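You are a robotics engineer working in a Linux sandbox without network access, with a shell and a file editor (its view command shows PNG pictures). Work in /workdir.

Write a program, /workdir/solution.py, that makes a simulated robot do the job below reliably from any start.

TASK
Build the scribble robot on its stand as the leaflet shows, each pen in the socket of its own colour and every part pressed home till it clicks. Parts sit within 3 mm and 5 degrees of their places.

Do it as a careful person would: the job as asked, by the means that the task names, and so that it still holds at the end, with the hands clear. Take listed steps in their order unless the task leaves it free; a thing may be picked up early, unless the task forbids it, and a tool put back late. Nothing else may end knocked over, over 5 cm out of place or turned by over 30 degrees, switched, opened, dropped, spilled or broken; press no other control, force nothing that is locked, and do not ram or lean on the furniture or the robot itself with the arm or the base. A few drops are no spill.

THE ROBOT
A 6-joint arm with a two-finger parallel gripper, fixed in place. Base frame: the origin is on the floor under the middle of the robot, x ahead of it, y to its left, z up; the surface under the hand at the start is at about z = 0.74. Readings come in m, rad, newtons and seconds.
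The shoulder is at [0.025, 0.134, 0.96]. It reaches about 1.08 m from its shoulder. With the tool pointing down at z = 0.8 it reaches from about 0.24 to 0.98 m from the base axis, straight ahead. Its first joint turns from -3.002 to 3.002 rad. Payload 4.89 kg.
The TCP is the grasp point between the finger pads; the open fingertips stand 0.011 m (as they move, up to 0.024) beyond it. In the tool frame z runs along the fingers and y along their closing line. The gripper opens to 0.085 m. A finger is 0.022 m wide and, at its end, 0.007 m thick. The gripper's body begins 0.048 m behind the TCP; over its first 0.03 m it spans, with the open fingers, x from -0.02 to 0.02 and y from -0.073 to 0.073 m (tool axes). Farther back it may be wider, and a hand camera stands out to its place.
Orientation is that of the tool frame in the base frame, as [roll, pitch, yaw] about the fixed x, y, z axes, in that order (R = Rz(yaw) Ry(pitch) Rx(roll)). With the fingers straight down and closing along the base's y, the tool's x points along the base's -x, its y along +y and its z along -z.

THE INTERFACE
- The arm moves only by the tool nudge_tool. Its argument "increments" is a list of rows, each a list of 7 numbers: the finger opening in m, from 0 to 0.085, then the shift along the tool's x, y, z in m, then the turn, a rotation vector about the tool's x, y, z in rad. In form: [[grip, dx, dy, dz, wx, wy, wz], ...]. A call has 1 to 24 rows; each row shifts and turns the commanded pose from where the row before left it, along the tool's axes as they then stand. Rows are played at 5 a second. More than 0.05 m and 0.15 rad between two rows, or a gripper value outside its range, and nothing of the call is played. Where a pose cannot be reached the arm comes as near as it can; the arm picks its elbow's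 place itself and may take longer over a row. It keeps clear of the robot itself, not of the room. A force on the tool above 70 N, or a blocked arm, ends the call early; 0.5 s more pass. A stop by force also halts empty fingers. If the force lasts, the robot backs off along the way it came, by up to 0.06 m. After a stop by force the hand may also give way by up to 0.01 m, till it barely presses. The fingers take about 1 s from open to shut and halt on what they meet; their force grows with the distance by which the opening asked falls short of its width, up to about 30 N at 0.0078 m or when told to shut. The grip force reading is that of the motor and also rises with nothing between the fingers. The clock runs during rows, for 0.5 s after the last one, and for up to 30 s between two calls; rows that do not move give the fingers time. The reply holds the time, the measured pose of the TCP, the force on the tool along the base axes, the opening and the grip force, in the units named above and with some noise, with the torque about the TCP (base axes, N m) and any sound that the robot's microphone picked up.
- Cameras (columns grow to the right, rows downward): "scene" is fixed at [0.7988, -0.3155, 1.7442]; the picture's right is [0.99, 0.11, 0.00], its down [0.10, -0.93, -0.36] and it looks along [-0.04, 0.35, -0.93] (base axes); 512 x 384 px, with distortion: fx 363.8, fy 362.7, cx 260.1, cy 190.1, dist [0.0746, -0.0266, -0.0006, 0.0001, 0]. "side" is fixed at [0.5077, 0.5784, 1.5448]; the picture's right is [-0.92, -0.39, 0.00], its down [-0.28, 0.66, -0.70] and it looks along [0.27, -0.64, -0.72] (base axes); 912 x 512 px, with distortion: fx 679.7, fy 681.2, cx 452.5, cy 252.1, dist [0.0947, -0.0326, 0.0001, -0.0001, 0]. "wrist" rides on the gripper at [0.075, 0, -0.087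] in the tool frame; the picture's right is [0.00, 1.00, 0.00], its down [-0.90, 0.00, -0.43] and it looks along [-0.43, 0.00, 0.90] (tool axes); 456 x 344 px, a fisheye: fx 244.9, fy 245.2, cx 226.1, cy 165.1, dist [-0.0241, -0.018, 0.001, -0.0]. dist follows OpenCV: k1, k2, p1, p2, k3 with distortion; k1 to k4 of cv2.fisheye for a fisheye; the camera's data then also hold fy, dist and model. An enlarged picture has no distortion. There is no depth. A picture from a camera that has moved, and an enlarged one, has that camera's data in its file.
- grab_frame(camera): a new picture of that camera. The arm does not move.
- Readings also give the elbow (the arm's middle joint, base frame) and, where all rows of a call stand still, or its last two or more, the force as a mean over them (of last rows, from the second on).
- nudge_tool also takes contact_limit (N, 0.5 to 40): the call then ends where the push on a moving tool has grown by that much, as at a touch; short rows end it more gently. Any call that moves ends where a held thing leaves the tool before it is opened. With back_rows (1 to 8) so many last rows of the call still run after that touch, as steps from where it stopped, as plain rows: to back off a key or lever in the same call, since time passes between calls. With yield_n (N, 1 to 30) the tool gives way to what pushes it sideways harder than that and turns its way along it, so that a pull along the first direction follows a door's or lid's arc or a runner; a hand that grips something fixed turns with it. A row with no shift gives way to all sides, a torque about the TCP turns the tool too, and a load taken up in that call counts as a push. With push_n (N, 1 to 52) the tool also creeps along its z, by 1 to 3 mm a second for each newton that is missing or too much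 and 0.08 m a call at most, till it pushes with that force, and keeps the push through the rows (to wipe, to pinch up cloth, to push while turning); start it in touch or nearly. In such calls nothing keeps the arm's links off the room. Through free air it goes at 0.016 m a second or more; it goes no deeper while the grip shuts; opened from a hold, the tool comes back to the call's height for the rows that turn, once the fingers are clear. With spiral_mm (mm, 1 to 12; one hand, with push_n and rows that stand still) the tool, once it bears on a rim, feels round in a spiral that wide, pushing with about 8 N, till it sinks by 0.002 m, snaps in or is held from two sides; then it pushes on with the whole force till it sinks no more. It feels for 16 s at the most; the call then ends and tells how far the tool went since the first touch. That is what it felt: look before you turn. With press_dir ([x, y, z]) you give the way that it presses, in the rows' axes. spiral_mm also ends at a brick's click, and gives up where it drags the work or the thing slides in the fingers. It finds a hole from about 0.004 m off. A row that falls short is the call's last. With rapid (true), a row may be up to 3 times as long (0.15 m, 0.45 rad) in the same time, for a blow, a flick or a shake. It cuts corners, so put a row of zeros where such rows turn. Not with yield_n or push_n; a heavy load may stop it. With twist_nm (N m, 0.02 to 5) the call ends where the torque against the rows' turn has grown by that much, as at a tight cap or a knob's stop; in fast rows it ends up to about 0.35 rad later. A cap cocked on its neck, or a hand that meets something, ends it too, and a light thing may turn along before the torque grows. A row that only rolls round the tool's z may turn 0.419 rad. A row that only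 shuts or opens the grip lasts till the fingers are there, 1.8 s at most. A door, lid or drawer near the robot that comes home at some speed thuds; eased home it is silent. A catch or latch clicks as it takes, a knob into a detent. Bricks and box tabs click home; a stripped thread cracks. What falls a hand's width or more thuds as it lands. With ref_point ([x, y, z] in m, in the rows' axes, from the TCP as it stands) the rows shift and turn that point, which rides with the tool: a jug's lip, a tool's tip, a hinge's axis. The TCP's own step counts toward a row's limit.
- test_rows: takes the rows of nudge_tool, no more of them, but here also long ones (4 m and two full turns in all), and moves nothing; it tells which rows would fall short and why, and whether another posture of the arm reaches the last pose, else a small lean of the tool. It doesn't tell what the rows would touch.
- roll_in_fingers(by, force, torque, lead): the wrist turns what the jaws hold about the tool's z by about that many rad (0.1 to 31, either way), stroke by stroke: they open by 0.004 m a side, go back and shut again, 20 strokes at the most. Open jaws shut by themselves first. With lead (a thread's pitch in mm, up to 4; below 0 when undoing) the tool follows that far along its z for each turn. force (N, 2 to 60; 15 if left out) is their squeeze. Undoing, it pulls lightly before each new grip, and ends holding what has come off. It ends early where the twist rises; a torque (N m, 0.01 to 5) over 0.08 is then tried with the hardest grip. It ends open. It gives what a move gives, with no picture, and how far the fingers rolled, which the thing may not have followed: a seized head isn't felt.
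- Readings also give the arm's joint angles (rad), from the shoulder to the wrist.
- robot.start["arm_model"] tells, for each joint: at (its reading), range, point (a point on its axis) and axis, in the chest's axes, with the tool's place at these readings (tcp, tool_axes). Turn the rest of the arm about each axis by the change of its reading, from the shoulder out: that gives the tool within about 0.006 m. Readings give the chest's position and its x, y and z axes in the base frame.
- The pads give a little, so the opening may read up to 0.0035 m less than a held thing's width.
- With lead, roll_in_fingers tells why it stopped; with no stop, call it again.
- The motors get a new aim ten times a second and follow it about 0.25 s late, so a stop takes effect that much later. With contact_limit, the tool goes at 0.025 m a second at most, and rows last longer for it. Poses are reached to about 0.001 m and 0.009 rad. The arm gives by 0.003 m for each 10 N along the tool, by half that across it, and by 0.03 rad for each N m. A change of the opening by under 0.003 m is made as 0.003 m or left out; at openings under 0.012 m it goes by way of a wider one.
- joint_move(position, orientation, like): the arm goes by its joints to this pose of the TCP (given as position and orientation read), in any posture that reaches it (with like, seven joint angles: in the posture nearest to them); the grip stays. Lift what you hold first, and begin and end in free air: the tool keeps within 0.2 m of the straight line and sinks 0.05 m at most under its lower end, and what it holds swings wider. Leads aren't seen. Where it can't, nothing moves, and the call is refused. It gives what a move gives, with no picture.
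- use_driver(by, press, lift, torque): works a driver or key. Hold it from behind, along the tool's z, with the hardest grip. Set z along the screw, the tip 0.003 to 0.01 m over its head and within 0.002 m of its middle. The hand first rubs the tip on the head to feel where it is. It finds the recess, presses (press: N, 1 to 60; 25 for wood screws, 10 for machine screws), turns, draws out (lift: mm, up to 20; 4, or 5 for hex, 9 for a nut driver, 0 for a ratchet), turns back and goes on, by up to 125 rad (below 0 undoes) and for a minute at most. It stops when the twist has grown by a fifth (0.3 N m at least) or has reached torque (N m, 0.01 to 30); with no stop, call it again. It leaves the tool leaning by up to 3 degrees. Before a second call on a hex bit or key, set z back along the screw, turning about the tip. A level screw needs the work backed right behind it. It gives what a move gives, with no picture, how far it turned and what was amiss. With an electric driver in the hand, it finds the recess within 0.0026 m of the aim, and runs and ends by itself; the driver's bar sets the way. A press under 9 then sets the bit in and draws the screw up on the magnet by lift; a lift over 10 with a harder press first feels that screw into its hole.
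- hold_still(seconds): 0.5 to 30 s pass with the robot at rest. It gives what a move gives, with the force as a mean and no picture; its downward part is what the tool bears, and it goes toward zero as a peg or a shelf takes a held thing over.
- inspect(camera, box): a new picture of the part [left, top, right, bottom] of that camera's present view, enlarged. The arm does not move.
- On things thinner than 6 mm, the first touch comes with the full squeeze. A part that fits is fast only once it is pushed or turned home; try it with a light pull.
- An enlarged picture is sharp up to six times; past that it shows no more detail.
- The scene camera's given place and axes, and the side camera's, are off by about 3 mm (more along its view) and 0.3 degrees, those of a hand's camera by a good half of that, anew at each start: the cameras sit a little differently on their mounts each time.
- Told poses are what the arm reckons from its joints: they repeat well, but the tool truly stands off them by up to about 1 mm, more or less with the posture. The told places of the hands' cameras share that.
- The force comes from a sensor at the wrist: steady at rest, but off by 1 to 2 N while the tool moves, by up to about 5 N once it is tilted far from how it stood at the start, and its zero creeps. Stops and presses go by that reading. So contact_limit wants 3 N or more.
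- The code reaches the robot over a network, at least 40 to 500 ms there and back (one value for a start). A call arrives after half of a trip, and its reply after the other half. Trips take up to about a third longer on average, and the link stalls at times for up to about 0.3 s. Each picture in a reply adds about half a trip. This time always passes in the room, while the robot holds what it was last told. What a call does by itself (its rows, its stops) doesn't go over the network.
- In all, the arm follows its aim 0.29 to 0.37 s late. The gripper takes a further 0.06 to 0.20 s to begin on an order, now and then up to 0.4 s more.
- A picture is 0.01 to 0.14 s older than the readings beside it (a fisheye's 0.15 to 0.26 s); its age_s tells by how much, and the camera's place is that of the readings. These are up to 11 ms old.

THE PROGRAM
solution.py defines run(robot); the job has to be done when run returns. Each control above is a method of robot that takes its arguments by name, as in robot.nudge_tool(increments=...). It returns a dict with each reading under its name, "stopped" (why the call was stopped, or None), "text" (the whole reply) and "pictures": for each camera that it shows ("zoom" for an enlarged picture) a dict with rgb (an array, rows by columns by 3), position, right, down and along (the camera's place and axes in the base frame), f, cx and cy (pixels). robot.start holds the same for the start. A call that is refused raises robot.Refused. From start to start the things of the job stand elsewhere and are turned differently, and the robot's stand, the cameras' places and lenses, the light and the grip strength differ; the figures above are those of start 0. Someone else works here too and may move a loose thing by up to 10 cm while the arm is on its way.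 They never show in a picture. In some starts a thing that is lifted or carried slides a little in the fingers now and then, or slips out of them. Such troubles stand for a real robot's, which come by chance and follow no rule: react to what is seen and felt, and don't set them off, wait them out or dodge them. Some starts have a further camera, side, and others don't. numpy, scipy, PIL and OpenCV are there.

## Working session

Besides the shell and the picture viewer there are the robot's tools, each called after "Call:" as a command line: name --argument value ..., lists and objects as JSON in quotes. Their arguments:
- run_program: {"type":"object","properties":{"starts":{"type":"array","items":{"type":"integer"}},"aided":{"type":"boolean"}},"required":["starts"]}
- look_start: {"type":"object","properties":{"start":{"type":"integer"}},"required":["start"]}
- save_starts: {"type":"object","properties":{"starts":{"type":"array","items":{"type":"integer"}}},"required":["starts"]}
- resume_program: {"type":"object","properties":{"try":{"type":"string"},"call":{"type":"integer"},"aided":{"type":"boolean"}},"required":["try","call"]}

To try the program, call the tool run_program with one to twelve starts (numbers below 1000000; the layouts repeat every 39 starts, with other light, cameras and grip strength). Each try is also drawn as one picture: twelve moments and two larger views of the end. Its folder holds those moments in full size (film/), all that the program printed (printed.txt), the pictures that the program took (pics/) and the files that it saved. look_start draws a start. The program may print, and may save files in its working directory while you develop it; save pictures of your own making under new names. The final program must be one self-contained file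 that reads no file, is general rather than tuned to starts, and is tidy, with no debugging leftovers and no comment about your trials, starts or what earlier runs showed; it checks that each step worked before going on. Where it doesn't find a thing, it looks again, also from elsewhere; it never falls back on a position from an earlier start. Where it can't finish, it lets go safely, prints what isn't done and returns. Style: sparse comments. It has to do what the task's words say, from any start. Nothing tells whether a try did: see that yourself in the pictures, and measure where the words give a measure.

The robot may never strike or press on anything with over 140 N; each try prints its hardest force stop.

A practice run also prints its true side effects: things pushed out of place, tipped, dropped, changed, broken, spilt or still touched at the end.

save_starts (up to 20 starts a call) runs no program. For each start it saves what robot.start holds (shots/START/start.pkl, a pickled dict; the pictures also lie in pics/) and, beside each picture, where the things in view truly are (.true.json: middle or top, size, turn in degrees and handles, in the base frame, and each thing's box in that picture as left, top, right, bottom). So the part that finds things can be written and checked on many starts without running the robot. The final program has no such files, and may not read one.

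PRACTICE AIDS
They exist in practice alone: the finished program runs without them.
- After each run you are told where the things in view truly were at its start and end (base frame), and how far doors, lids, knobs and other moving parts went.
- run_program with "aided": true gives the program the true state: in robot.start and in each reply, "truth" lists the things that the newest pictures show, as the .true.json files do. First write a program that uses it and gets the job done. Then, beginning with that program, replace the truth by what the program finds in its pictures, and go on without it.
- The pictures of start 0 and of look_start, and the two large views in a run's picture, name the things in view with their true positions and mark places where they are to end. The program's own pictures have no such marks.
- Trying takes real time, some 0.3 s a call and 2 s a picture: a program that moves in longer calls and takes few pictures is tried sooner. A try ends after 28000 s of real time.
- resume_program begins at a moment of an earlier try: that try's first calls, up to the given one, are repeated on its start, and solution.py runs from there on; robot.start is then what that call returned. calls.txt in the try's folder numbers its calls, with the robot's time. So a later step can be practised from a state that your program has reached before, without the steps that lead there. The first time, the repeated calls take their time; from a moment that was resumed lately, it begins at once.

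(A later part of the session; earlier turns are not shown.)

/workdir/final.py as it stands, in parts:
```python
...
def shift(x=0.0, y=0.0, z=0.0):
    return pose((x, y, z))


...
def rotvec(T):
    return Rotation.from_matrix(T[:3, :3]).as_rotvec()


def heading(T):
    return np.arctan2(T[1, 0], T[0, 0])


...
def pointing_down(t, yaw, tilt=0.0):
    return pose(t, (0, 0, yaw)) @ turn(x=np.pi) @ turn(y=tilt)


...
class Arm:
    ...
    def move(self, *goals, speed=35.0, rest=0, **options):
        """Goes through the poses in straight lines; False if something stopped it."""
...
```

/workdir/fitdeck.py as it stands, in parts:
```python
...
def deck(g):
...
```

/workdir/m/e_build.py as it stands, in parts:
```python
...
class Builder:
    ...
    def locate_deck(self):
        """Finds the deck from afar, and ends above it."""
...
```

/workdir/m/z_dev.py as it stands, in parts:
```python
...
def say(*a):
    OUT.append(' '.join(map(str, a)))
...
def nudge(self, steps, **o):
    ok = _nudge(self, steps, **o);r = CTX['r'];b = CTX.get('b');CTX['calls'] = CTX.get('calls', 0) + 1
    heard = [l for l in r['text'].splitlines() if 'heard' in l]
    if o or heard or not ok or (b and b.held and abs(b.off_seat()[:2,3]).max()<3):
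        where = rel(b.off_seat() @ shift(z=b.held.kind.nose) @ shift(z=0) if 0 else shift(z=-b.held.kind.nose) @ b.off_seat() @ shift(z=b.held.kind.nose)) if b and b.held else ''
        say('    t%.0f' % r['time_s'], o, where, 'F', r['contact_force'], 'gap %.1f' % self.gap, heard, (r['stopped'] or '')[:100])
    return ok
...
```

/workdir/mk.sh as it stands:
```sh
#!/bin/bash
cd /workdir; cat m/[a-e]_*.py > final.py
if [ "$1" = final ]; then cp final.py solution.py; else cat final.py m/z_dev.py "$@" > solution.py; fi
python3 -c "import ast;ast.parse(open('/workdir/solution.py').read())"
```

```bash
cd /workdir && cat runs/016_start5/trace.txt | cut -c1-200; tail -32 runs/016_start0/trace.txt | head -22 | cut -c1-200
```

```text
== locate_deck t0
  #1 deck  sc 0.61 sh 0.95  d [-1.73  0.82  1.1 ] [-0.1  0.1  2.9]
== calibrate t7
  #2 deck  sc 0.67 sh 0.96  d [-0.01  0.15  0.  ] [-0.  0. -0.]
  #3 deck  sc 0.76 sh 0.94  d [1.75 5.72 1.78] [-0.  -0.1  0. ]
  #4 deck  sc 0.75 sh 0.97  d [ 0.92  0.18 -1.68] [ 0. -0. -0.]
    mount [1.62 3.18 3.01] [-0.1 -0.   0.2] deck [749.38 -63.72 823.89] [ -0.    0.1 -45.2] [0.97 1.   1.16]
== locate_deck t18
  #7 deck  sc 0.64 sh 0.95  d [-0.72 -0.12 -0.45] [-0.1  0.1  2.7]
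== survey t23
    motor [158.8  -79.79   0.  ] [0. 0. 0.]
    weight [230.08 -80.88   0.  ] [0. 0. 0.]
    switch [240.18  14.83   0.  ] [0. 0. 0.]
    first lamp [-165.57  -59.62    0.  ] [0. 0. 0.]
    second lamp [-164.97   10.17    0.  ] [0. 0. 0.]
    battery [166.45  10.33   0.  ] [0. 0. 0.]
    purple pen [-244.58  -24.55    0.  ] [0. 0. 0.]
    green pen [-246.61   96.71    0.  ] [0. 0. 0.]
    blue pen [-244.8   -84.45    0.  ] [0. 0. 0.]
    red pen [-244.     35.84    0.  ] [0. 0. 0.]
== fetch motor t23
  #10 motor sc 0.81 sh 0.88  d [-0.04 -0.05  0.04] [-0.   0.  -0.1]  on board [160.7  -79.58   0.04] [-0.   0.  -0.1]
    t36 {'contact_limit': 5}  F [0.1, 0.4, 0.5] gap 29.3 [] 
  #11 grip  sc 0.81 sh 0.82  y 0.04  d [-0.03 -0.44  0.59] [-0.2  0.  -0.4] | vs seat [160.73 -89.93 -58.22] [-0.1  0.  -0.5]
  #11 grip  sc 0.81 sh 0.81  y 0.04  d [-0.13 -0.45  0.37] [-0.2 -0.  -0.4] | vs seat [160.63 -89.93 -58.44] [-0.1 -0.1 -0.5]
    t40 {'contact_limit': 12} [160.82 -89.91 -49.72] [-0.1 -0.  -0.5] F [0.1, 0.0, -0.5] gap 14.8 [] 
== insert motor t40
    t44 {} [-0.01  0.09 35.43] [ 0.1  0.5 -0.1] F [0.2, -0.5, -0.1] gap 14.8 [] 
  #12 deck  sc 0.70 sh 0.95  d [ 0.24 -0.15  0.18] [-0. -0.  0.]
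  #13 grip  sc 0.82 sh 0.88  y 0.04  d [ 0.01 -0.    0.05] [-0.   0.  -0.1] | vs seat [-0.23  0.2  35.3 ] [ 0.1  0.5 -0.2]
  #13 grip  sc 0.82 sh 0.87  y 0.04  d [ 0.01 -0.    0.05] [-0.   0.  -0.1] | vs seat [-0.23  0.2  35.3 ] [ 0.1  0.5 -0.2]
    t46 {} [-0.28  0.03 19.3 ] [ 0.1  0.5 -0.2] F [-0.2, 0.1, 0.1] gap 14.8 [] 
  #14 deck  sc 0.72 sh 0.93  d [-0.05 -0.06 -0.05] [-0.  0.  0.]
  #15 grip  sc 0.83 sh 0.86  y 0.04  d [0.01 0.01 0.04] [0. 0. 0.] | vs seat [-0.22  0.06 19.4 ] [ 0.1  0.5 -0.2]
  #15 grip  sc 0.83 sh 0.86  y 0.02  d [-0.21  0.01 -0.46] [ 0.  -0.1  0. ] | vs seat [-0.45  0.07 18.9 ] [ 0.1  0.4 -0.2]
    t48 {} [ 0.36  0.05 16.2 ] [-0.  -0.2  0.2] F [-0.2, 0.0, 0.2] gap 14.8 [] 
    t50 {} [ 0.29 -0.06 14.5 ] [-0.1 -0.2 -0.2] F [-0.2, 0.2, 0.5] gap 14.8 [] 
    t52 {'contact_limit': 4} [ 0.17 -0.03  1.6 ] [-0.1 -0.2  0.2] F [0.1, 0.2, 0.7] gap 14.8 [] stopped in row 1: the force on the tool changed by as much as was asked; the commanded pose now lies
    t53 {'contact_limit': 12} [0.25 0.04 1.6 ] [-0.1 -0.2  0.2] F [-0.2, -0.3, 1.7] gap 14.8 [] stopped in row 4: the force on the tool changed by as much as was asked; the commanded pose now lies
    t55 {'contact_limit': 18} [0.28 0.12 0.6 ] [ 0.  -0.3  0.2] F [-0.2, -0.1, 1.1] gap 14.8 ['heard: snap'] stopped in row 5: the force on the tool changed by as much as was asked; the commanded pose
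  #16 grip  sc 0.73 sh 0.62  y 0.04  d [ 0.   -0.   -0.14] [-0.  -0.1 -0.1] | vs seat [0.27 0.1  0.46] [-0.  -0.3  0.3]
  #16 grip  sc 0.73 sh 0.62  y 0.02  d [-0.29  0.01 -0.43] [ 0.   0.1 -0.1] | vs seat [-0.02  0.11  0.16] [ 0.  -0.1  0.2]
  #17 deck  sc 0.75 sh 0.93  d [-0.05  0.15  0.12] [ 0. -0. -0.]
    t58 {} [0.41 0.04 0.34] [-0.  -0.4  0.2] F [-0.7, -0.1, 0.5] gap 26.9 [] 
  #18 motor sc 0.85 sh 0.94  d [-0.14  0.07  0.04] [0.  0.2 0.4]  on board [-0.01  9.66 59.28] [-0.1  0.2  0.4]
== fetch weight t59
  #19 weight sc 0.81 sh 0.91  d [-0.07  0.01  0.  ] [-0. -0. -0.]  on board [230.68 -79.35   0.  ] [-0. -0. -0.]
    t67 {'contact_limit': 5}  F [-0.2, 0.0, 0.1] gap 26.1 [] 
  #20 grip  sc 0.73 sh 0.82  y 0.06  d [0.02 0.04 0.  ] [ 0.1 -0.  -0.8] | vs seat [230.63 -89.28 -76.06] [ 0.2 -0.2 -0.8]
  #20 grip  sc 0.75 sh 0.80  y 0.04  d [0.13 0.05 0.06] [ 0.1 -0.2 -0.8] | vs seat [230.74 -89.26 -76.  ] [ 0.2 -0.3 -0.8]
    t70 {'contact_limit': 12} [230.57 -89.35 -67.16] [ 0.1 -0.1 -0.9] F [-0.2, 0.2, -0.5] gap 12.1 [] 
== insert weight t70
    t74 {} [ 0.24  0.09 28.56] [ 0.   0.  -0.3] F [0.2, -0.4, -0.8] gap 12.1 [] 
  #21 deck  sc 0.75 sh 0.96  d [ 0.11 -0.06 -0.11] [-0.  -0.1 -0. ]
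  #22 grip  sc 0.75 sh 0.85  y 0.06  d [ 0.02 -0.01  0.1 ] [ 0.1 -0.   0. ] | vs seat [ 0.18  0.1  28.76] [ 0.1  0.1 -0.2]
  #22 grip  sc 0.76 sh 0.85  y 0.05  d [0.17 0.01 0.24] [ 0.1 -0.2  0. ] | vs seat [ 0.33  0.12 28.9 ] [ 0.1 -0.1 -0.2]
    t76 {} [ 0.29 -0.07 13.16] [ 0.1  0.1 -0.3] F [0.1, -0.4, 0.5] gap 12.1 [] 
  #23 deck  sc 0.75 sh 0.96  d [ 0.01 -0.12  0.21] [-0.  0.  0.]
  #24 grip  sc 0.77 sh 0.87  y 0.01  d [ 0.03  0.06 -0.08] [ 0.1 -0.1 -0. ] | vs seat [ 0.25  0.07 12.87] [ 0.1 -0.  -0.3]
  #24 grip  sc 0.77 sh 0.87  y -0.00  d [0.18 0.07 0.04] [ 0.1 -0.3 -0.1] | vs seat [ 0.4   0.08 13.  ] [ 0.2 -0.2 -0.3]
    t79 {} [0.13 0.23 9.57] [ 0.2 -0.1  0.2] F [0.0, -0.1, 0.2] gap 12.1 [] 
    t80 {} [0.16 0.01 7.97] [-0.1  0.3  0.2] F [-0.6, -0.5, 0.3] gap 12.1 [] 
    t82 {'contact_limit': 4} [-0.16 -0.41  0.87] [-0.3 -0.4 -0.3] F [-0.5, 0.3, 1.3] gap 12.1 [] stopped in row 1: the force on the tool changed by as much as was asked; the commanded pose now lies
    t84 {'contact_limit': 12} [ 0.05 -0.14 -0.23] [-0.2 -0.4 -0.3] F [-0.2, 0.1, 0.0] gap 12.1 ['heard: snap'] stopped in row 5: the force on the tool changed by as much as was asked; the commanded po
  #25 grip  sc 0.76 sh 0.83  y 0.01  d [ 0.09 -0.    0.12] [ 0.1 -0.1  0. ] | vs seat [ 0.15 -0.24 -0.11] [-0.2 -0.4 -0.2]
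  #25 grip  sc 0.77 sh 0.83  y 0.03  d [ 0.2  -0.02  0.24] [ 0.  -0.2  0.1] | vs seat [ 0.25 -0.26  0.01] [-0.3 -0.5 -0.2]
  #26 deck  sc 0.76 sh 0.96  d [-0.35 -0.18 -0.1 ] [-0.  0. -0.]
    t87 {} [0.46 0.01 0.1 ] [-0.1 -0.5 -0.2] F [-0.1, 0.0, 0.6] gap 24.6 [] 
  #27 weight sc 0.82 sh 0.96  d [ 0.01 -0.11 -0.01] [ 0.  -0.  -0.1]  on board [ 0.11  9.34 76.24] [-0.2  0.  -0.1]
== fetch switch t88
  #28 switch sc 0.80 sh 0.64  d [0.08 0.05 0.01] [-0.  0. -0.]  on board [240.26  15.74   0.01] [-0.  0. -0.]
    t95 {'contact_limit': 5}  F [-0.3, 0.0, 0.5] gap 30.4 [] 
  #29 grip  sc 0.77 sh 0.70  y 0.23  d [ 0.01 -0.35 -0.07] [0.1 0.  0. ] | vs seat [240.39  57.98 -58.97] [0.3 0.1 0.1]
  #29 grip  sc 0.77 sh 0.70  y 0.21  d [-0.36 -0.32 -0.46] [0.2 0.3 0.1] | vs seat [240.01  58.   -59.36] [0.3 0.3 0.1]
    t99 {'contact_limit': 12} [240.14  57.9  -42.37] [ 0.2 -0.   0. ] F [-0.6, 0.0, -0.5] gap 16.0 [] 
== insert switch t99
    t103 {} [ 0.56  0.02 30.75] [-0.   0.3  0. ] F [0.4, 0.1, -0.1] gap 16.0 [] 
  #30 deck  sc 0.43 sh 0.91  d [-0.09  0.23  0.  ] [0. 0. 0.]
  #31 grip  sc 0.76 sh 0.72  y 0.16  d [-0.05  0.06 -0.05] [0.1 0.1 0.1] | vs seat [ 0.55 -0.12 30.7 ] [0.1 0.4 0.1]
  #31 grip  sc 0.76 sh 0.73  y 0.14  d [-0.18  0.08 -0.25] [0.2 0.1 0.1] | vs seat [ 0.42 -0.1  30.5 ] [0.2 0.4 0.1]
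    t106 {} [ 0.12  0.38 14.6 ] [0.1 0.4 0.1] F [-0.4, -0.3, 0.3] gap 16.0 [] 
  #32 deck  sc 0.44 sh 0.89  d [ 0.09 -0.19 -0.17] [0. 0. 0.]
  #33 grip  sc 0.78 sh 0.72  y 0.12  d [-0.03  0.05 -0.02] [ 0.1  0.  -0. ] | vs seat [-0.06  0.66 14.77] [0.2 0.4 0.1]
  #33 grip  sc 0.79 sh 0.72  y 0.09  d [-0.1   0.07 -0.16] [ 0.2  0.  -0. ] | vs seat [-0.13  0.68 14.63] [0.3 0.4 0. ]
    t108 {} [ 0.97  0.17 11.17] [ 0.  -0.4  0.1] F [-0.4, -0.2, 0.5] gap 16.0 [] 
    t110 {} [-0.25 -0.89 10.57] [-0.2  0.1  0.1] F [-0.2, 0.2, 0.4] gap 16.0 [] 
    t111 {'contact_limit': 4} [-0.45  0.26  1.17] [ 0.   0.2 -0.1] F [0.2, 0.2, 1.2] gap 16.0 [] stopped in row 1: the force on the tool changed by as much as was asked; the commanded pose now lies
    t113 {'contact_limit': 12} [-0.31  0.26  1.07] [ 0.   0.2 -0.1] F [0.7, -0.1, 1.5] gap 16.0 [] stopped in row 4: the force on the tool changed by as much as was asked; the commanded pose now lies
    t115 {'contact_limit': 18} [-0.24  0.19  1.07] [ 0.   0.2 -0.1] F [0.6, 0.1, 1.6] gap 16.0 [] stopped in row 5: the force on the tool changed by as much as was asked; the commanded pose now lies
    t117 {'contact_limit': 24} [-0.17  0.34 -0.13] [-0.1  0.2  0.1] F [1.1, 0.6, 1.2] gap 16.0 ['heard: snap'] stopped in row 5: the force on the tool changed by as much as was asked; the commanded po
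  #34 grip  sc 0.77 sh 0.70  y 0.09  d [-0.02  0.03  0.01] [0.1 0.  0. ] | vs seat [-0.19  0.35 -0.12] [-0.1  0.2  0.1]
  #34 grip  sc 0.78 sh 0.71  y 0.09  d [-0.2   0.02 -0.25] [ 0.   0.1 -0.1] | vs seat [-0.36  0.35 -0.38] [-0.1  0.2  0. ]
  #35 deck  sc 0.45 sh 0.89  d [0.08 0.57 0.04] [-0.   0.  -0.4]
    t120 {} [ 0.18 -0.35 -0.18] [-0.   0.1  0.5] F [0.2, 0.0, 0.5] gap 28.1 [] 
  #36 switch sc 0.78 sh 0.63  d [-0.02 -0.06 -0.02] [-0.  0. -0.]  on board [ -0.23 -42.05  59.23] [-0.2  0.2 -0.4]
== fetch first lamp t121
  #37 first lamp sc 0.79 sh 0.94  d [-0.03 -0.01  0.02] [-0. -0. -0.]  on board [-164.75  -60.97    0.02] [-0. -0. -0.]
    t128 {'contact_limit': 5}  F [-0.3, -0.3, 0.2] gap 28.1 [] 
  #38 grip  sc 0.67 sh 0.60  y 0.06  d [0.07 0.15 0.04] [-0.1 -0.1 -0.1] | vs seat [-218.08  -72.    -59.58] [ 0.1 -0.2  0.4]
  #38 grip  sc 0.70 sh 0.65  y 0.10  d [-0.49  0.11 -1.87] [-0.1 -1.7 -0.2] | vs seat [-218.64  -72.04  -61.49] [ 0.  -1.8  0.3]
    t133 {'contact_limit': 12} [-218.48  -72.28  -42.48] [ 0.1 -0.2  0.3] F [-0.2, 0.1, -0.6] gap 14.0 [] 
== insert first lamp t133
    t138 {} [-0.39  0.1  31.35] [-0.1  0.  -0.1] F [-0.1, 0.4, 0.3] gap 14.0 [] 
  #39 deck  sc 0.58 sh 0.80  d [-0.35 -0.19  0.48] [ 0. -0.  0.]
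  #40 grip  sc 0.69 sh 0.63  y 0.08  d [ 0.06 -0.03  0.08] [-0.  0. -0.] | vs seat [ 0.    0.27 30.95] [-0.1  0.1 -0.1]
  #40 grip  sc 0.69 sh 0.62  y 0.08  d [ 0.   -0.03 -0.06] [-0.  -0.1 -0. ] | vs seat [-0.05  0.27 30.8 ] [-0.1 -0.  -0.1]
    t140 {} [-0.79  0.01 15.34] [-0.1  0.  -0.1] F [0.3, -0.3, 0.6] gap 14.0 [] 
  #41 deck  sc 0.60 sh 0.77  d [-0.1   0.34 -0.38] [ 0.  0. -0.]
  #42 grip  sc 0.68 sh 0.62  y 0.09  d [ 0.02 -0.01 -0.01] [-0. -0. -0.] | vs seat [-0.7  -0.32 15.75] [-0.2 -0.  -0.1]
  #42 grip  sc 0.68 sh 0.62  y 0.09  d [ 0.02 -0.01 -0.01] [-0.  -0.1 -0. ] | vs seat [-0.69 -0.32 15.74] [-0.2 -0.  -0.1]
    t143 {} [ 0.14  0.25 12.85] [ 0.2  0.2 -0.1] F [0.0, 0.5, 0.4] gap 14.0 [] 
    t144 {} [0.11 0.21 9.75] [-0.2 -0.   0.4] F [-0.3, -0.2, 0.2] gap 14.0 [] 
    t146 {'contact_limit': 4} [ 0.04 -0.    7.15] [-0.2 -0.   0. ] F [0.3, 0.3, -0.2] gap 14.0 [] stopped in row 1: the force on the tool changed by as much as was asked; the commanded pose now lies
    t147 {} [ 0.02  0.12 15.65] [-0.2 -0.   0. ] F [0.3, -0.1, -0.7] gap 14.0 [] 
    t148 {} [-0.59  1.01 15.65] [0.2 0.1 0. ] F [0.3, -0.1, -0.6] gap 14.0 [] 
  #43 deck  sc 0.65 sh 0.78  d [-0.09 -0.13  0.1 ] [0. 0. 0.]
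  #44 grip  sc 0.69 sh 0.65  y 0.10  d [-0.02 -0.01 -0.01] [-0.  0. -0.] | vs seat [-0.58  1.13 15.54] [0.2 0.2 0. ]
  #44 grip  sc 0.69 sh 0.64  y 0.11  d [-0.09 -0.02 -0.15] [-0.  -0.1 -0. ] | vs seat [-0.65  1.12 15.39] [0.2 0.2 0. ]
    t151 {} [-0.04  0.28 11.99] [-0.3 -0.1 -0. ] F [-0.3, 0.2, 0.3] gap 14.0 [] 
    t152 {} [-0.19 -1.02 10.99] [ 0.3  0.1 -0.1] F [0.2, -0.1, 0.2] gap 14.0 [] 
    t154 {'contact_limit': 4} [0.2  0.37 1.09] [-0.3 -0.1 -0.1] F [-0.3, 0.0, 0.4] gap 14.0 [] stopped in row 1: the force on the tool changed by as much as was asked; the commanded pose now lies
    t155 {'contact_limit': 12} [0.27 0.44 0.99] [-0.3 -0.1 -0.1] F [-0.1, -0.4, 1.4] gap 14.0 [] stopped in row 4: the force on the tool changed by as much as was asked; the commanded pose now lies
    t157 {'contact_limit': 18} [ 0.56  0.31 -0.01] [-0.1 -0.2 -0.1] F [-0.2, 0.1, -1.1] gap 14.0 ['heard: snap'] stopped in row 5: the force on the tool changed by as much as was asked; the commanded 
  #45 grip  sc 0.66 sh 0.61  y 0.10  d [ 0.03  0.01 -0.01] [ 0.  -0.1 -0.2] | vs seat [ 0.56  0.26 -0.01] [-0.2 -0.2 -0.1]
  #45 grip  sc 0.67 sh 0.58  y 0.12  d [ 0.61 -0.02  1.24] [-0.   0.4 -0.2] | vs seat [1.14 0.25 1.24] [-0.2  0.2 -0.2]
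  #46 deck  sc 0.68 sh 0.73  d [ 0.72  0.19 -0.17] [-0.  -0.1  0.1]
    t160 {} [-0.07  0.1  -0.02] [-0.1 -0.2 -0.4] F [-0.2, -0.2, 0.2] gap 25.7 [] 
  #47 first lamp sc 0.77 sh 0.90  d [-0.03 -0.16 -0.  ] [-0. -0.  0.]  on board [53.78 10.33 59.08] [-0.1  0.1 -0.3]
== fetch second lamp t161
  #48 first lamp sc 0.78 sh 0.91  d [0.06 0.05 0.01] [-0. -0.  0.]  on board [-165.08    9.2     0.01] [-0. -0.  0.]
    t169 {'contact_limit': 5}  F [0.0, 0.0, 0.7] gap 27.7 [] 
  #49 grip  sc 0.66 sh 0.64  y 0.06  d [0.08 0.37 0.19] [-0.1 -0.1 -0.1] | vs seat [-111.12   -1.49  -59.1 ] [ 0.  -0.2  0.3]
  #49 grip  sc 0.69 sh 0.61  y 0.10  d [-0.45  0.33 -1.71] [-0.2 -1.6 -0.1] | vs seat [-111.65   -1.54  -61.  ] [-0.1 -1.7  0.3]
    t172 {'contact_limit': 12} [-111.19   -1.4   -42.2 ] [ 0.1 -0.2  0.2] F [-0.7, 0.0, -0.9] gap 14.0 [] 
== insert second lamp t172
    t175 {} [-0.54  0.05 31.31] [ 0.1 -0.2  0.2] F [-0.8, 0.6, -0.5] gap 14.0 [] 
  #50 deck  sc 0.39 sh 0.96  d [-0.06 -0.49  0.11] [-0.   0.   0.1]
  #51 grip  sc 0.69 sh 0.65  y 0.02  d [0.23 0.04 0.14] [ 0.1 -0.3  0. ] | vs seat [-0.58  0.45 31.32] [-0.1 -0.   0.2]
  #51 grip  sc 0.70 sh 0.53  y 0.07  d [-1.07 -0.01 -2.59] [ 0.  -1.3  0.1] | vs seat [-1.89  0.39 28.59] [-0.2 -1.1  0.2]
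    t178 {} [-0.34  1.05 16.02] [-0.1 -0.1  0.2] F [-0.2, 0.2, 0.2] gap 14.0 [] 
  #52 deck  sc 0.40 sh 0.94  d [-0.03  0.42  0.13] [-0. -0. -0.]
  #53 grip  sc 0.72 sh 0.67  y 0.09  d [-0.07 -0.08 -0.02] [-0.1  0.1 -0. ] | vs seat [-0.44  0.55 15.87] [-0.3  0.1  0.2]
  #53 grip  sc 0.72 sh 0.66  y 0.11  d [-0.43 -0.1  -0.82] [-0.2 -0.3  0. ] | vs seat [-0.8   0.52 15.07] [-0.3 -0.3  0.2]
    t181 {} [-0.15 -0.59 11.87] [ 0.1  0.3 -0.3] F [-0.5, -0.1, 0.5] gap 14.0 [] 
    t182 {} [-0.04 -0.38 10.77] [ 0.  -0.1 -0. ] F [0.1, 0.4, 0.4] gap 14.0 [] 
    t184 {'contact_limit': 4} [-0.25  0.42  1.27] [ 0.  -0.1 -0. ] F [0.1, -0.1, 1.0] gap 14.0 [] stopped in row 1: the force on the tool changed by as much as was asked; the commanded pose now lies
    t185 {'contact_limit': 12} [-0.1   0.42  1.27] [ 0.  -0.1 -0. ] F [0.4, -0.2, 1.1] gap 14.0 [] stopped in row 4: the force on the tool changed by as much as was asked; the commanded pose now lies
    t187 {'contact_limit': 18} [-0.24  0.42 -0.13] [ 0.  -0.1 -0. ] F [-0.2, 0.2, 0.1] gap 14.0 ['heard: snap'] stopped in row 5: the force on the tool changed by as much as was asked; the commanded p
  #54 grip  sc 0.70 sh 0.64  y 0.13  d [ 0.   -0.04  0.01] [-0.1 -0.  -0.1] | vs seat [-0.26  0.38 -0.12] [-0.1 -0.  -0. ]
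  #54 grip  sc 0.71 sh 0.61  y 0.15  d [-0.33 -0.05 -0.78] [-0.1 -0.5 -0.1] | vs seat [-0.59  0.37 -0.9 ] [-0.1 -0.5 -0.1]
  #55 deck  sc 0.40 sh 0.94  d [-0.2   0.09 -0.35] [-0.1  0.1 -0.4]
    t190 {} [0.02 0.02 0.61] [ 0.1 -0.2  0.2] F [-0.7, 0.1, 0.5] gap 25.7 [] 
  #56 first lamp sc 0.79 sh 0.90  d [ 0.02  0.05 -0.  ] [-0. -0.  0.]  on board [-54.09  10.63  59.22] [-0.3  0.2 -0.5]
== fetch battery t192
  #57 battery sc 0.82 sh 0.97  d [ 0.04  0.01 -0.07] [-0. -0. -0.]  on board [165.15  10.34  -0.07] [-0. -0. -0.]
    t199 {'contact_limit': 5}  F [-0.6, -0.1, 0.2] gap 31.6 [] 
  #58 grip  sc 0.73 sh 0.98  y -0.23  d [0.05 0.17 0.17] [ 0.6 -0.1  0.1] | vs seat [165.44 -48.04 -58.31] [ 0.9 -0.3  0.6]
  #58 grip  sc 0.76 sh 0.98  y -0.30  d [-0.26  0.24 -0.08] [ 0.7 -0.   0. ] | vs seat [165.13 -47.98 -58.55] [ 1.  -0.1  0.5]
    t203 {'contact_limit': 12} [165.46 -48.31 -39.61] [ 0.9 -0.4  0.6] F [-0.5, 0.0, -0.7] gap 17.2 [] 
== insert battery t203
    t207 {} [-0.55 -0.53 42.21] [0.1 0.3 0.1] F [-0.2, -0.1, -0.7] gap 17.2 [] 
  #59 deck  sc 0.30 sh 0.93  d [-0.31  0.18  0.28] [ 0.1 -0.1 -0. ]
  #60 grip  sc 0.78 sh 0.90  y -0.21  d [-0.07 -0.02 -0.07] [-0.  0. -0.] | vs seat [-0.3  -0.64 41.76] [-0.1  0.4  0.2]
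  #60 grip  sc 0.81 sh 0.90  y -0.22  d [-0.46 -0.02 -0.33] [-0.   0.2 -0.1] | vs seat [-0.7  -0.65 41.51] [-0.1  0.7  0.1]
    t210 {} [-0.09 -0.59 26.36] [-0.1  0.4  0.1] F [-0.2, 0.3, -0.2] gap 17.2 [] 
  #61 deck  sc 0.31 sh 0.95  d [ 0.08  0.01 -0.17] [ 0. -0.  0.]
  #62 grip  sc 0.78 sh 0.90  y -0.21  d [-0.06 -0.01 -0.04] [-0.  0. -0.] | vs seat [-0.22 -0.6  26.46] [-0.1  0.5  0.1]
  #62 grip  sc 0.80 sh 0.90  y -0.22  d [-0.32  0.   -0.22] [-0.   0.2 -0. ] | vs seat [-0.48 -0.59 26.28] [-0.1  0.6  0.1]
    t212 {} [-0.36  0.53 23.16] [0.1 0.  0.1] F [-0.6, 0.1, -0.2] gap 17.2 [] 
    t214 {} [ 0.29 -0.28 21.96] [0.2 0.  0.1] F [-0.3, 0.3, 0.3] gap 17.2 [] 
    t215 {'contact_limit': 4} [-0.07 -0.53 11.46] [-0.4 -0.2 -0.4] F [-1.1, -0.4, -3.1] gap 17.2 [] stopped in row 1: the force on the tool changed by as much as was asked; the commanded pose now lies
    t217 {'contact_limit': 12} [ 0.18 -0.13  4.36] [-0.3 -0.3 -0.4] F [-0.1, -0.2, 0.0] gap 17.2 [] stopped in row 7: the force on the tool changed by as much as was asked; the commanded pose now lies
    t220 {'contact_limit': 18} [ 0.28 -0.16 -0.04] [-0.2 -0.3 -0.4] F [-0.1, 0.0, 0.7] gap 17.2 ['heard: snap'] stopped in row 6: the force on the tool changed by as much as was asked; the commanded p
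  #63 grip  sc 0.71 sh 0.78  y -0.09  d [-0.05 -0.12  0.06] [-0.2  0.1 -0. ] | vs seat [ 0.2  -0.34  0.02] [-0.5 -0.1 -0.4]
  #63 grip  sc 0.72 sh 0.78  y -0.06  d [-0.14 -0.15  0.04] [-0.3  0.2 -0. ] | vs seat [ 0.11 -0.36  0.01] [-0.5 -0.1 -0.4]
  #64 deck  sc 0.36 sh 0.89  d [-0.17 -0.26  0.09] [-0.  -0.1 -0.4]
    t222 {} [ 0.01 -0.01 -0.04] [-0.4 -0.1  0. ] F [-0.4, 0.2, 0.4] gap 29.3 [] 
  #65 battery sc 0.81 sh 0.99  d [ 0.04 -0.19 -0.01] [-0.2 -0.  -0. ]  on board [ 0.21 60.34 59.07] [-0.4 -0.  -1. ]
== fetch purple pen t224
  #66 purple pen sc 0.84 sh 0.98  d [-0.05 -0.29  0.01] [-0.2  0.  -0. ]  on board [-244.87  -26.29    0.01] [-0.2  0.  -0. ]
    t231 {'contact_limit': 5}  F [-0.1, 0.1, 0.0] gap 30.4 [] 
  #67 grip  sc 0.73 sh 0.72  y -0.39  d [ 0.19 -0.57 -0.01] [ 0.1 -0.1 -0.1] | vs seat [-201.6   -83.36   -1.34] [0.1 0.  1. ]
  #67 grip  sc 0.73 sh 0.75  y -0.91  d [ 0.97 -0.05 -0.76] [ 0.7 -1.   0. ] | vs seat [-200.83  -82.83   -2.09] [ 0.7 -0.8  1.1]
    t237 {'contact_limit': 12} [-201.48  -83.42   49.26] [ 0.1 -0.1  0.9] F [-0.4, 0.2, -0.1] gap 16.0 [] 
== insert purple pen t237
    t240 {} [-0.44 -0.64 91.5 ] [ 0.3  0.3 -0. ] F [-0.7, 0.8, -0.3] gap 16.0 [] 
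  #68 deck  sc 0.29 sh 0.96  d [-0.19 -0.19 -0.04] [-0.   0.1  0.1]
  #69 grip  sc 0.77 sh 0.94  y -0.76  d [0.1  0.37 0.  ] [ 0.5 -0.  -0.1] | vs seat [-0.4  -0.04 91.49] [ 0.8  0.3 -0.2]
  #69 grip  sc 0.81 sh 0.93  y -0.77  d [0.17 0.38 0.33] [ 0.5  0.1 -0.1] | vs seat [-0.33 -0.03 91.82] [ 0.8  0.4 -0.2]
    t243 {} [-1.26 -0.6  75.58] [ 0.1  0.4 -0.2] F [-0.5, 0.1, 0.5] gap 16.0 [] 
  #70 deck  sc 0.28 sh 0.94  d [-0.03 -0.02  0.06] [ 0.  -0.1  0. ]
  #71 grip  sc 0.84 sh 0.92  y -0.74  d [ 0.07 -0.01  0.04] [ 0. -0. -0.] | vs seat [-1.23 -0.52 75.61] [ 0.1  0.5 -0.2]
  #71 grip  sc 0.83 sh 0.93  y -0.74  d [ 0.1  -0.01  0.26] [ 0.   0.1 -0.1] | vs seat [-1.19 -0.52 75.84] [ 0.1  0.6 -0.2]
    t246 {} [ 1.18  0.12 73.71] [ 0.1 -0.3  0.3] F [-0.2, -0.1, 0.2] gap 16.0 [] 
    t247 {} [ 0.02 -0.95 71.4 ] [-0.2  0.  -0.1] F [-0.1, 0.0, 0.0] gap 16.0 [] 
    t251 {'contact_limit': 4} [-0.59 -0.2   1.2 ] [-0.2 -0.1 -0.1] F [0.0, -0.4, 1.3] gap 16.0 [] stopped in row 3: the force on the tool changed by as much as was asked; the commanded pose now lies
    t253 {'contact_limit': 12} [-0.45 -0.06  1.21] [-0.2 -0.1 -0.1] F [-0.1, 0.2, 1.8] gap 16.0 [] stopped in row 4: the force on the tool changed by as much as was asked; the commanded pose now lies
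    t254 {'contact_limit': 18} [-0.27 -0.01  0.  ] [-0.  -0.  -0.1] F [-0.3, -0.2, 1.1] gap 16.0 ['heard: snap'] stopped in row 5: the force on the tool changed by as much as was asked; the commanded 
  #72 grip  sc 0.43 sh 0.32  y -0.60  d [ 0.1  -0.15  0.04] [-0.1 -0.  -0. ] | vs seat [-0.24 -0.2   0.05] [-0.1 -0.  -0.1]
  #72 grip  sc 0.46 sh 0.26  y -0.92  d [-20.16   0.08   4.92] [ 0.  12.5 -0.3] | vs seat [-20.5    0.06   4.93] [ 0.  12.6 -0.4]
  #73 deck  sc 0.24 sh 0.95  d [-0.04  0.18  0.06] [-0.   0.   0.3]
    t258 {} [ 0.07 -0.23  0.01] [-0.1 -0.1 -0.4] F [-0.7, -0.1, 0.5] gap 28.5 [] 
  #74 purple pen sc 0.79 sh 0.97  d [0.12 0.07 0.  ] [ 0. -0.  0.]  on board [-42.56  52.32   1.18] [-0.2  0.  -0.7]
== fetch green pen t259
  #75 green pen sc 0.82 sh 0.99  d [-0.03 -0.27  0.  ] [-0.2  0.   0. ]  on board [-245.35   93.47    0.  ] [-0.2  0.   0. ]
    t266 {'contact_limit': 5}  F [-0.8, 0.0, 0.2] gap 30.4 [] 
  #76 grip  sc 0.74 sh 0.90  y -0.05  d [ 0.16  0.42 -0.23] [-0.  -0.1 -0.1] | vs seat [-287.34   38.75   -1.39] [-0.1 -0.1  0.7]
  #76 grip  sc 0.76 sh 0.90  y -0.01  d [0.23 0.38 0.15] [-0.   0.  -0.1] | vs seat [-287.27   38.72   -1.  ] [-0.1  0.1  0.7]
    t272 {'contact_limit': 12} [-287.08   38.91   49.51] [ 0.  -0.1  0.5] F [-0.2, 0.1, -0.4] gap 16.0 [] 
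== insert green pen t272
    t277 {} [ 0.8   0.68 90.75] [-0.1  0.1  0.2] F [-0.6, -0.1, 0.1] gap 16.0 [] 
  #77 deck  sc 0.36 sh 0.81  d [-0.24  0.44 -0.06] [ 0. -0.  0.]
  #78 grip  sc 0.81 sh 0.94  y -0.14  d [ 0.13  0.09 -0.01] [ 0.  -0.1 -0. ] | vs seat [ 1.19  0.32 90.77] [-0.1  0.1  0.2]
  #78 grip  sc 0.82 sh 0.94  y -0.13  d [0.2  0.08 0.31] [ 0.   0.1 -0. ] | vs seat [ 1.25  0.32 91.09] [-0.1  0.2  0.1]
    t280 {} [-0.15 -0.57 76.06] [-0.1  0.   0.2] F [-0.2, 0.4, 0.7] gap 16.0 [] 
  #79 deck  sc 0.35 sh 0.80  d [ 0.03 -0.15  0.12] [0. 0. 0.]
  #80 grip  sc 0.83 sh 0.92  y -0.05  d [ 0.02 -0.09  0.05] [-0.1  0.  -0. ] | vs seat [-0.27 -0.56 75.98] [-0.2  0.1  0.2]
  #80 grip  sc 0.83 sh 0.93  y -0.05  d [ 0.1  -0.09  0.42] [-0.   0.1  0. ] | vs seat [-0.19 -0.56 76.35] [-0.2  0.2  0.2]
    t283 {} [-0.37  0.16 73.18] [0.3 0.2 0.1] F [-0.1, 0.3, 0.1] gap 16.0 [] 
    t284 {} [ 0.5   0.35 71.68] [-0.2 -0.1  0.1] F [-0.3, -0.1, -0.1] gap 16.0 [] 
    t288 {'contact_limit': 4} [-0.1  -0.23  0.98] [-0.2 -0.1 -0.4] F [-0.1, 0.0, 0.8] gap 16.0 [] stopped in row 3: the force on the tool changed by as much as was asked; the commanded pose now lies
    t290 {'contact_limit': 12} [-0.24  0.06 -0.22] [-0.1  0.1 -0.4] F [0.2, -0.1, -0.7] gap 16.0 ['heard: snap'] stopped in row 5: the force on the tool changed by as much as was asked; the commanded 
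  #81 grip  sc 0.49 sh 0.40  y -0.45  d [0.21 0.4  0.23] [ 0.2 -0.1 -0. ] | vs seat [-0.06  0.36  0.02] [ 0.1 -0.  -0.4]
  #81 grip  sc 0.51 sh 0.40  y -0.17  d [0.65 0.13 0.49] [ 0.1 -0.2 -0.1] | vs seat [0.37 0.09 0.27] [-0.1 -0.2 -0.4]
  #82 deck  sc 0.34 sh 0.74  d [ 0.15  0.21 -0.04] [-0.1 -0.1 -0.1]
    t293 {} [-0.77  0.15  0.46] [ 0.3 -0.1 -0.3] F [-0.3, 0.3, 0.0] gap 28.5 [] 
  #83 green pen sc 0.79 sh 0.98  d [0.12 0.05 0.  ] [0.1 0.  0. ]  on board [41.71 51.94  1.2 ] [-0.2 -0.1 -0.7]
== fetch blue pen t294
  #84 blue pen sc 0.85 sh 0.98  d [-0.11 -0.17  0.01] [-0.2  0.  -0. ]  on board [-244.72  -86.49    0.01] [-0.2  0.  -0. ]
    t302 {'contact_limit': 5}  F [-0.3, 0.2, 0.6] gap 30.4 [] 
  #85 grip  sc 0.76 sh 0.94  y 0.28  d [ 0.25  0.04 -0.3 ] [-0.1 -0.1  0. ] | vs seat [-284.49  -58.21   -1.7 ] [-0.  -0.   0.7]
  #85 grip  sc 0.77 sh 0.94  y 0.29  d [0.39 0.02 0.18] [-0.1 -0.  -0. ] | vs seat [-284.35  -58.23   -1.23] [-0.   0.1  0.7]
    t307 {'contact_limit': 12} [-284.16  -58.7    48.19] [ 0.  -0.   0.7] F [-0.4, -0.2, -0.6] gap 16.0 [] 
== insert blue pen t307
    t312 {} [-0.59 -0.55 90.89] [-0.2  0.4  0.2] F [0.1, 0.2, -0.3] gap 16.0 [] 
  #86 deck  sc 0.54 sh 0.79  d [ 0.27 -0.27 -0.24] [0.  0.  0.1]
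  #87 grip  sc 0.81 sh 0.92  y 0.27  d [0.05 0.01 0.01] [ 0. -0. -0.] | vs seat [-0.95 -0.42 91.21] [-0.2  0.3  0.1]
  #87 grip  sc 0.81 sh 0.92  y 0.28  d [ 0.19 -0.    0.53] [0.  0.1 0. ] | vs seat [-0.8  -0.43 91.74] [-0.2  0.4  0.1]
    t315 {} [-0.3  -1.19 74.5 ] [-0.2  0.3  0.1] F [-0.4, 0.2, 0.2] gap 16.0 [] 
  #88 deck  sc 0.54 sh 0.79  d [ 0.18 -0.01  0.42] [0.  0.1 0. ]
  #89 grip  sc 0.83 sh 0.92  y 0.29  d [ 0.15 -0.02  0.22] [-0.  -0.1  0. ] | vs seat [-0.41 -1.21 74.37] [-0.2  0.2  0.1]
  #89 grip  sc 0.83 sh 0.92  y 0.28  d [ 0.19 -0.02  0.54] [-0.   0.1  0. ] | vs seat [-0.37 -1.21 74.69] [-0.2  0.4  0.1]
    t318 {} [ 0.33  1.66 73.38] [ 0.5 -0.   0.1] F [-0.5, 0.3, 0.1] gap 16.0 [] 
    t319 {} [ 0.24  0.31 71.58] [ 0.  -0.3  0.1] F [-0.5, 0.0, 0.2] gap 16.0 [] 
    t324 {'contact_limit': 4} [-0.8  -0.85  0.37] [-0.2  0.2  0.1] F [-0.1, 0.6, 0.5] gap 16.0 [] stopped in row 3: the force on the tool changed by as much as was asked; the commanded pose now lies
    t325 {'contact_limit': 12} [-0.66 -0.85  0.37] [-0.2  0.2  0.1] F [0.2, 0.3, 1.4] gap 16.0 [] stopped in row 4: the force on the tool changed by as much as was asked; the commanded pose now lies
    t327 {'contact_limit': 18} [-0.09 -0.74 -0.73] [-0.1 -0.   0.1] F [-0.1, 0.3, 0.5] gap 16.0 ['heard: snap'] stopped in row 5: the force on the tool changed by as much as was asked; the commanded p
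  #90 grip  sc 0.47 sh 0.38  y 0.42  d [ 0.21 -0.13  0.21] [-0.  -0.1 -0.1] | vs seat [-0.11 -0.99 -0.52] [-0.2  0.   0.1]
  #90 grip  sc 0.49 sh 0.37  y -0.11  d [-16.19   0.39   1.91] [ 0.2  9.3 -0.3] | vs seat [-16.51  -0.5    1.21] [-0.   9.4 -0.2]
  #91 deck  sc 0.58 sh 0.77  d [ 0.48 -0.32 -0.24] [ 0.   0.  -0.4]
    t330 {} [-0.26 -0.32 -0.28] [-0.3 -0.   0.4] F [-0.6, 0.5, 0.0] gap 28.5 [] 
  #92 blue pen sc 0.82 sh 0.94  d [0.11 0.01 0.  ] [ 0. -0. -0.]  on board [ 41.41 -32.64   1.32] [-0.1 -0.  -1. ]
== fetch red pen t331
  #93 red pen sc 0.86 sh 0.98  d [-0.01 -0.26  0.  ] [-0.1  0.1 -0. ]  on board [-245.1    33.63    0.  ] [-0.1  0.1 -0. ]
    t339 {'contact_limit': 5}  F [-1.0, 0.2, 0.2] gap 30.4 [] 
  #94 grip  sc 0.78 sh 0.93  y 0.14  d [ 0.23 -0.14 -0.14] [-0.1 -0.1 -0.1] | vs seat [-203.45   61.2    -1.51] [-0.1 -0.   1. ]
  #94 grip  sc 0.78 sh 0.92  y 0.15  d [ 0.23 -0.15  0.1 ] [-0.1 -0.  -0.1] | vs seat [-203.45   61.19   -1.27] [-0.1  0.1  1. ]
    t345 {'contact_limit': 12} [-203.39   61.08   49.49] [-0.1 -0.1  0.9] F [-0.1, 0.0, -0.8] gap 16.0 [] 
== insert red pen t345
    t348 {} [-0.44  0.51 90.48] [ 0.1  0.2 -0.1] F [-0.9, 0.7, -0.3] gap 16.0 [] 
  #95 deck  sc 0.33 sh 0.95  d [-0.3  -0.34  0.1 ] [-0.  0.  0.]
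  #96 grip  sc 0.81 sh 0.95  y 0.10  d [0.09 0.04 0.03] [ 0. -0. -0.] | vs seat [-0.17  0.8  90.38] [ 0.1  0.2 -0.1]
  #96 grip  sc 0.80 sh 0.95  y 0.11  d [0.16 0.03 0.33] [ 0.   0.1 -0. ] | vs seat [-0.1   0.79 90.68] [ 0.1  0.3 -0.1]
    t351 {} [-0.63  0.36 75.88] [ 0.1  0.2 -0.1] F [-0.2, 0.2, -0.1] gap 16.0 [] 
  #97 deck  sc 0.32 sh 0.96  d [ 0.17 -0.12 -0.24] [ 0. -0. -0.]
  #98 grip  sc 0.83 sh 0.95  y 0.13  d [ 0.06 -0.03  0.03] [-0. -0.  0.] | vs seat [-0.79  0.37 76.19] [0.1 0.2 0. ]
  #98 grip  sc 0.82 sh 0.95  y 0.13  d [ 0.09 -0.03  0.22] [-0.   0.   0.1] | vs seat [-0.76  0.37 76.37] [0.1 0.3 0.1]
    t354 {} [-0.36 -0.31 73.58] [ 0.1  0.2 -0.1] F [-0.5, 0.5, -0.4] gap 16.0 [] 
    t355 {} [ 0.97 -0.28 71.18] [-0.2 -0.1  0.3] F [-0.7, 0.4, 0.1] gap 16.0 [] 
    t359 {'contact_limit': 4} [ 0.17 -0.03  0.99] [-0.  -0.4 -0.2] F [0.1, 0.1, 0.7] gap 16.0 [] stopped in row 3: the force on the tool changed by as much as was asked; the commanded pose now lies
    t361 {'contact_limit': 12} [ 0.02  0.18 -0.02] [-0.  -0.2 -0.2] F [-0.1, -0.3, -1.4] gap 16.0 ['heard: snap'] stopped in row 4: the force on the tool changed by as much as was asked; the commanded
  #99 grip  sc 0.42 sh 0.31  y 0.21  d [ 0.03 -0.08  0.03] [-0.  -0.  -0.1] | vs seat [-0.06  0.04  0.01] [-0.1 -0.2 -0.2]
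  #99 grip  sc 0.47 sh 0.34  y -0.33  d [-16.39   0.46   2.07] [ 0.3  9.5 -0.4] | vs seat [-16.48   0.63   2.  ] [ 0.2  9.3 -0.6]
  #100 deck  sc 0.28 sh 0.89  d [-0.11  0.05 -0.03] [-0.   0.1 -0.2]
    t364 {} [0.44 0.03 0.36] [-0.  -0.3 -0.1] F [0.2, 0.1, -0.2] gap 28.5 [] 
  #101 red pen sc 0.78 sh 0.98  d [-0.02  0.06  0.  ] [ 0.1 -0.1  0. ]  on board [-43.34 -31.6    1.3 ] [-0.1  0.1 -1.1]
    motor [-182.26 -131.88    0.  ] [ 0.  0. -0.]
    weight [229.26 -80.46   0.  ] [ 0.  0. -0.]
    switch [240.63  15.21   0.  ] [ 0.  0. -0.]
    first lamp [-164.95  -59.83    0.  ] [ 0.  0. -0.]
    second lamp [-164.05    9.97    0.  ] [ 0.  0. -0.]
    battery [166.95  10.1    0.  ] [ 0.  0. -0.]
    purple pen [-244.23  -23.99    0.  ] [ 0.  0. -0.]
    green pen [-246.23   96.78    0.  ] [ 0.  0. -0.]
    blue pen [-244.71  -83.88    0.  ] [ 0.  0. -0.]
    red pen [-245.23   36.4     0.  ] [ 0.  0. -0.]
== fetch motor t20
  #10 motor sc 0.50 sh 0.20  d [-0.09  0.17  0.  ] [-0.   0.  -2.3]  on board [-182.87 -132.07    0.  ] [-0.   0.   3.4]
!! TROUBLE in fetch it is not where it was seen
Traceback (most recent call last):
  File "solution.py", line 1000, in run
    _run(robot)
    ~~~~^^^^^^^
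  File "solution.py", line 932, in run
    Builder(robot).build()
    ~~~~~~~~~~~~~~~~~~~~^^
  File "solution.py", line 927, in build
    self.fetch(part)
```

```bash
cd /workdir && cat > m/x_hyst.py <<'E'
def _run(robot):
    b=Builder(robot);arm=b.arm
    b.locate_deck()
    T0=pointing_down(b.deck[:3,3]+(0,0,120),heading(b.deck));arm.move(shift(z=20)@T0,T0,rest=2)
    def go(tag,*G,**k):
        path=[arm.aim,*G];arm.nudge([inv(A)@B for A,B in zip(path,path[1:])],**k);arm.aim=G[-1]
        say(tag,np.round(arm.aim[:3,3]-T0[:3,3],2),'err',np.round(arm.T[:3,3]-arm.aim[:3,3],2),np.round(np.degrees(rotvec(arm.T@inv(arm.aim))),2))
    for i in range(2): go('still',arm.aim,arm.aim)
    for i in range(6): go('down',shift(z=-2)@arm.aim)
    for i in range(5): go('y+down',shift(y=.3,z=-1)@arm.aim)
    for i in range(8): go('y-down',shift(y=-.3,z=-1)@arm.aim)
    for i in range(5): go('x+down',shift(x=.3,z=-1)@arm.aim)
    for i in range(5): go('x-down',shift(x=-.3,z=-1)@arm.aim)
    P=arm.aim
    for i in range(4): go('updown',shift(z=8)@P,shift(z=8)@P,shift(z=4)@P,P)
    for i in range(4): go('updown y',shift(z=8,y=.3*i)@P,shift(z=8,y=.3*i)@P,shift(z=4,y=.3*i)@P,shift(y=.3*i)@P)
    for i in range(4): go('cl',shift(z=-2)@arm.aim,contact_limit=4)
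E
./mk.sh m/x_hyst.py
```

```text
(no output)
```

Call:
run_program --starts '[5]'

```text
start 5: the program ran to its end; ended at 66 s after 48 calls; force stops 0; side effects: none; picture: runs/017_start5/film.png
truly, at the start (base frame, m): red felt pen middle [0.594, 0.127, 0.819], turned -45.0 degrees; blue felt pen middle [0.51, 0.042, 0.819], turned -45.0 degrees; green felt pen middle [0.637, 0.17, 0.819], turned -45.0 degrees; purple felt pen middle [0.552, 0.085, 0.819], turned -45.0 degrees; shaker motor middle [0.799, -0.24, 0.782], turned -45.0 degrees; off-centre weight middle [0.855, -0.296, 0.781], turned -45.0 degrees; teal block battery middle [0.866, -0.18, 0.789], turned -45.0 degrees; plug-in switch middle [0.923, -0.23, 0.78], turned -45.0 degrees; plug-in lamp middle [0.583, 0.004, 0.783], turned -45.0 degrees; plug-in lamp middle [0.633, 0.053, 0.783], turned -45.0 degrees
truly, at the end (base frame, m): red felt pen middle [0.594, 0.127, 0.819], turned -45.0 degrees; blue felt pen middle [0.51, 0.042, 0.819], turned -45.0 degrees; green felt pen middle [0.637, 0.17, 0.819], turned -45.0 degrees; purple felt pen middle [0.552, 0.085, 0.819], turned -45.0 degrees; shaker motor middle [0.799, -0.24, 0.782], turned -45.0 degrees; off-centre weight middle [0.855, -0.296, 0.781], turned -45.0 degrees; teal block battery middle [0.866, -0.18, 0.789], turned -45.0 degrees; plug-in switch middle [0.923, -0.23, 0.78], turned -45.0 degrees; plug-in lamp middle [0.583, 0.004, 0.783], turned -45.0 degrees; plug-in lamp middle [0.633, 0.053, 0.783], turned -45.0 degrees; round deck middle [0.75, -0.064, 0.829], turned -45.0 degrees; scribble robot board middle [0.742, -0.071, 0.782], turned -45.0 degrees; scribble robot leaflet middle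 [1.011, 0.09, 0.873], turned -40.0 degrees
[]
```

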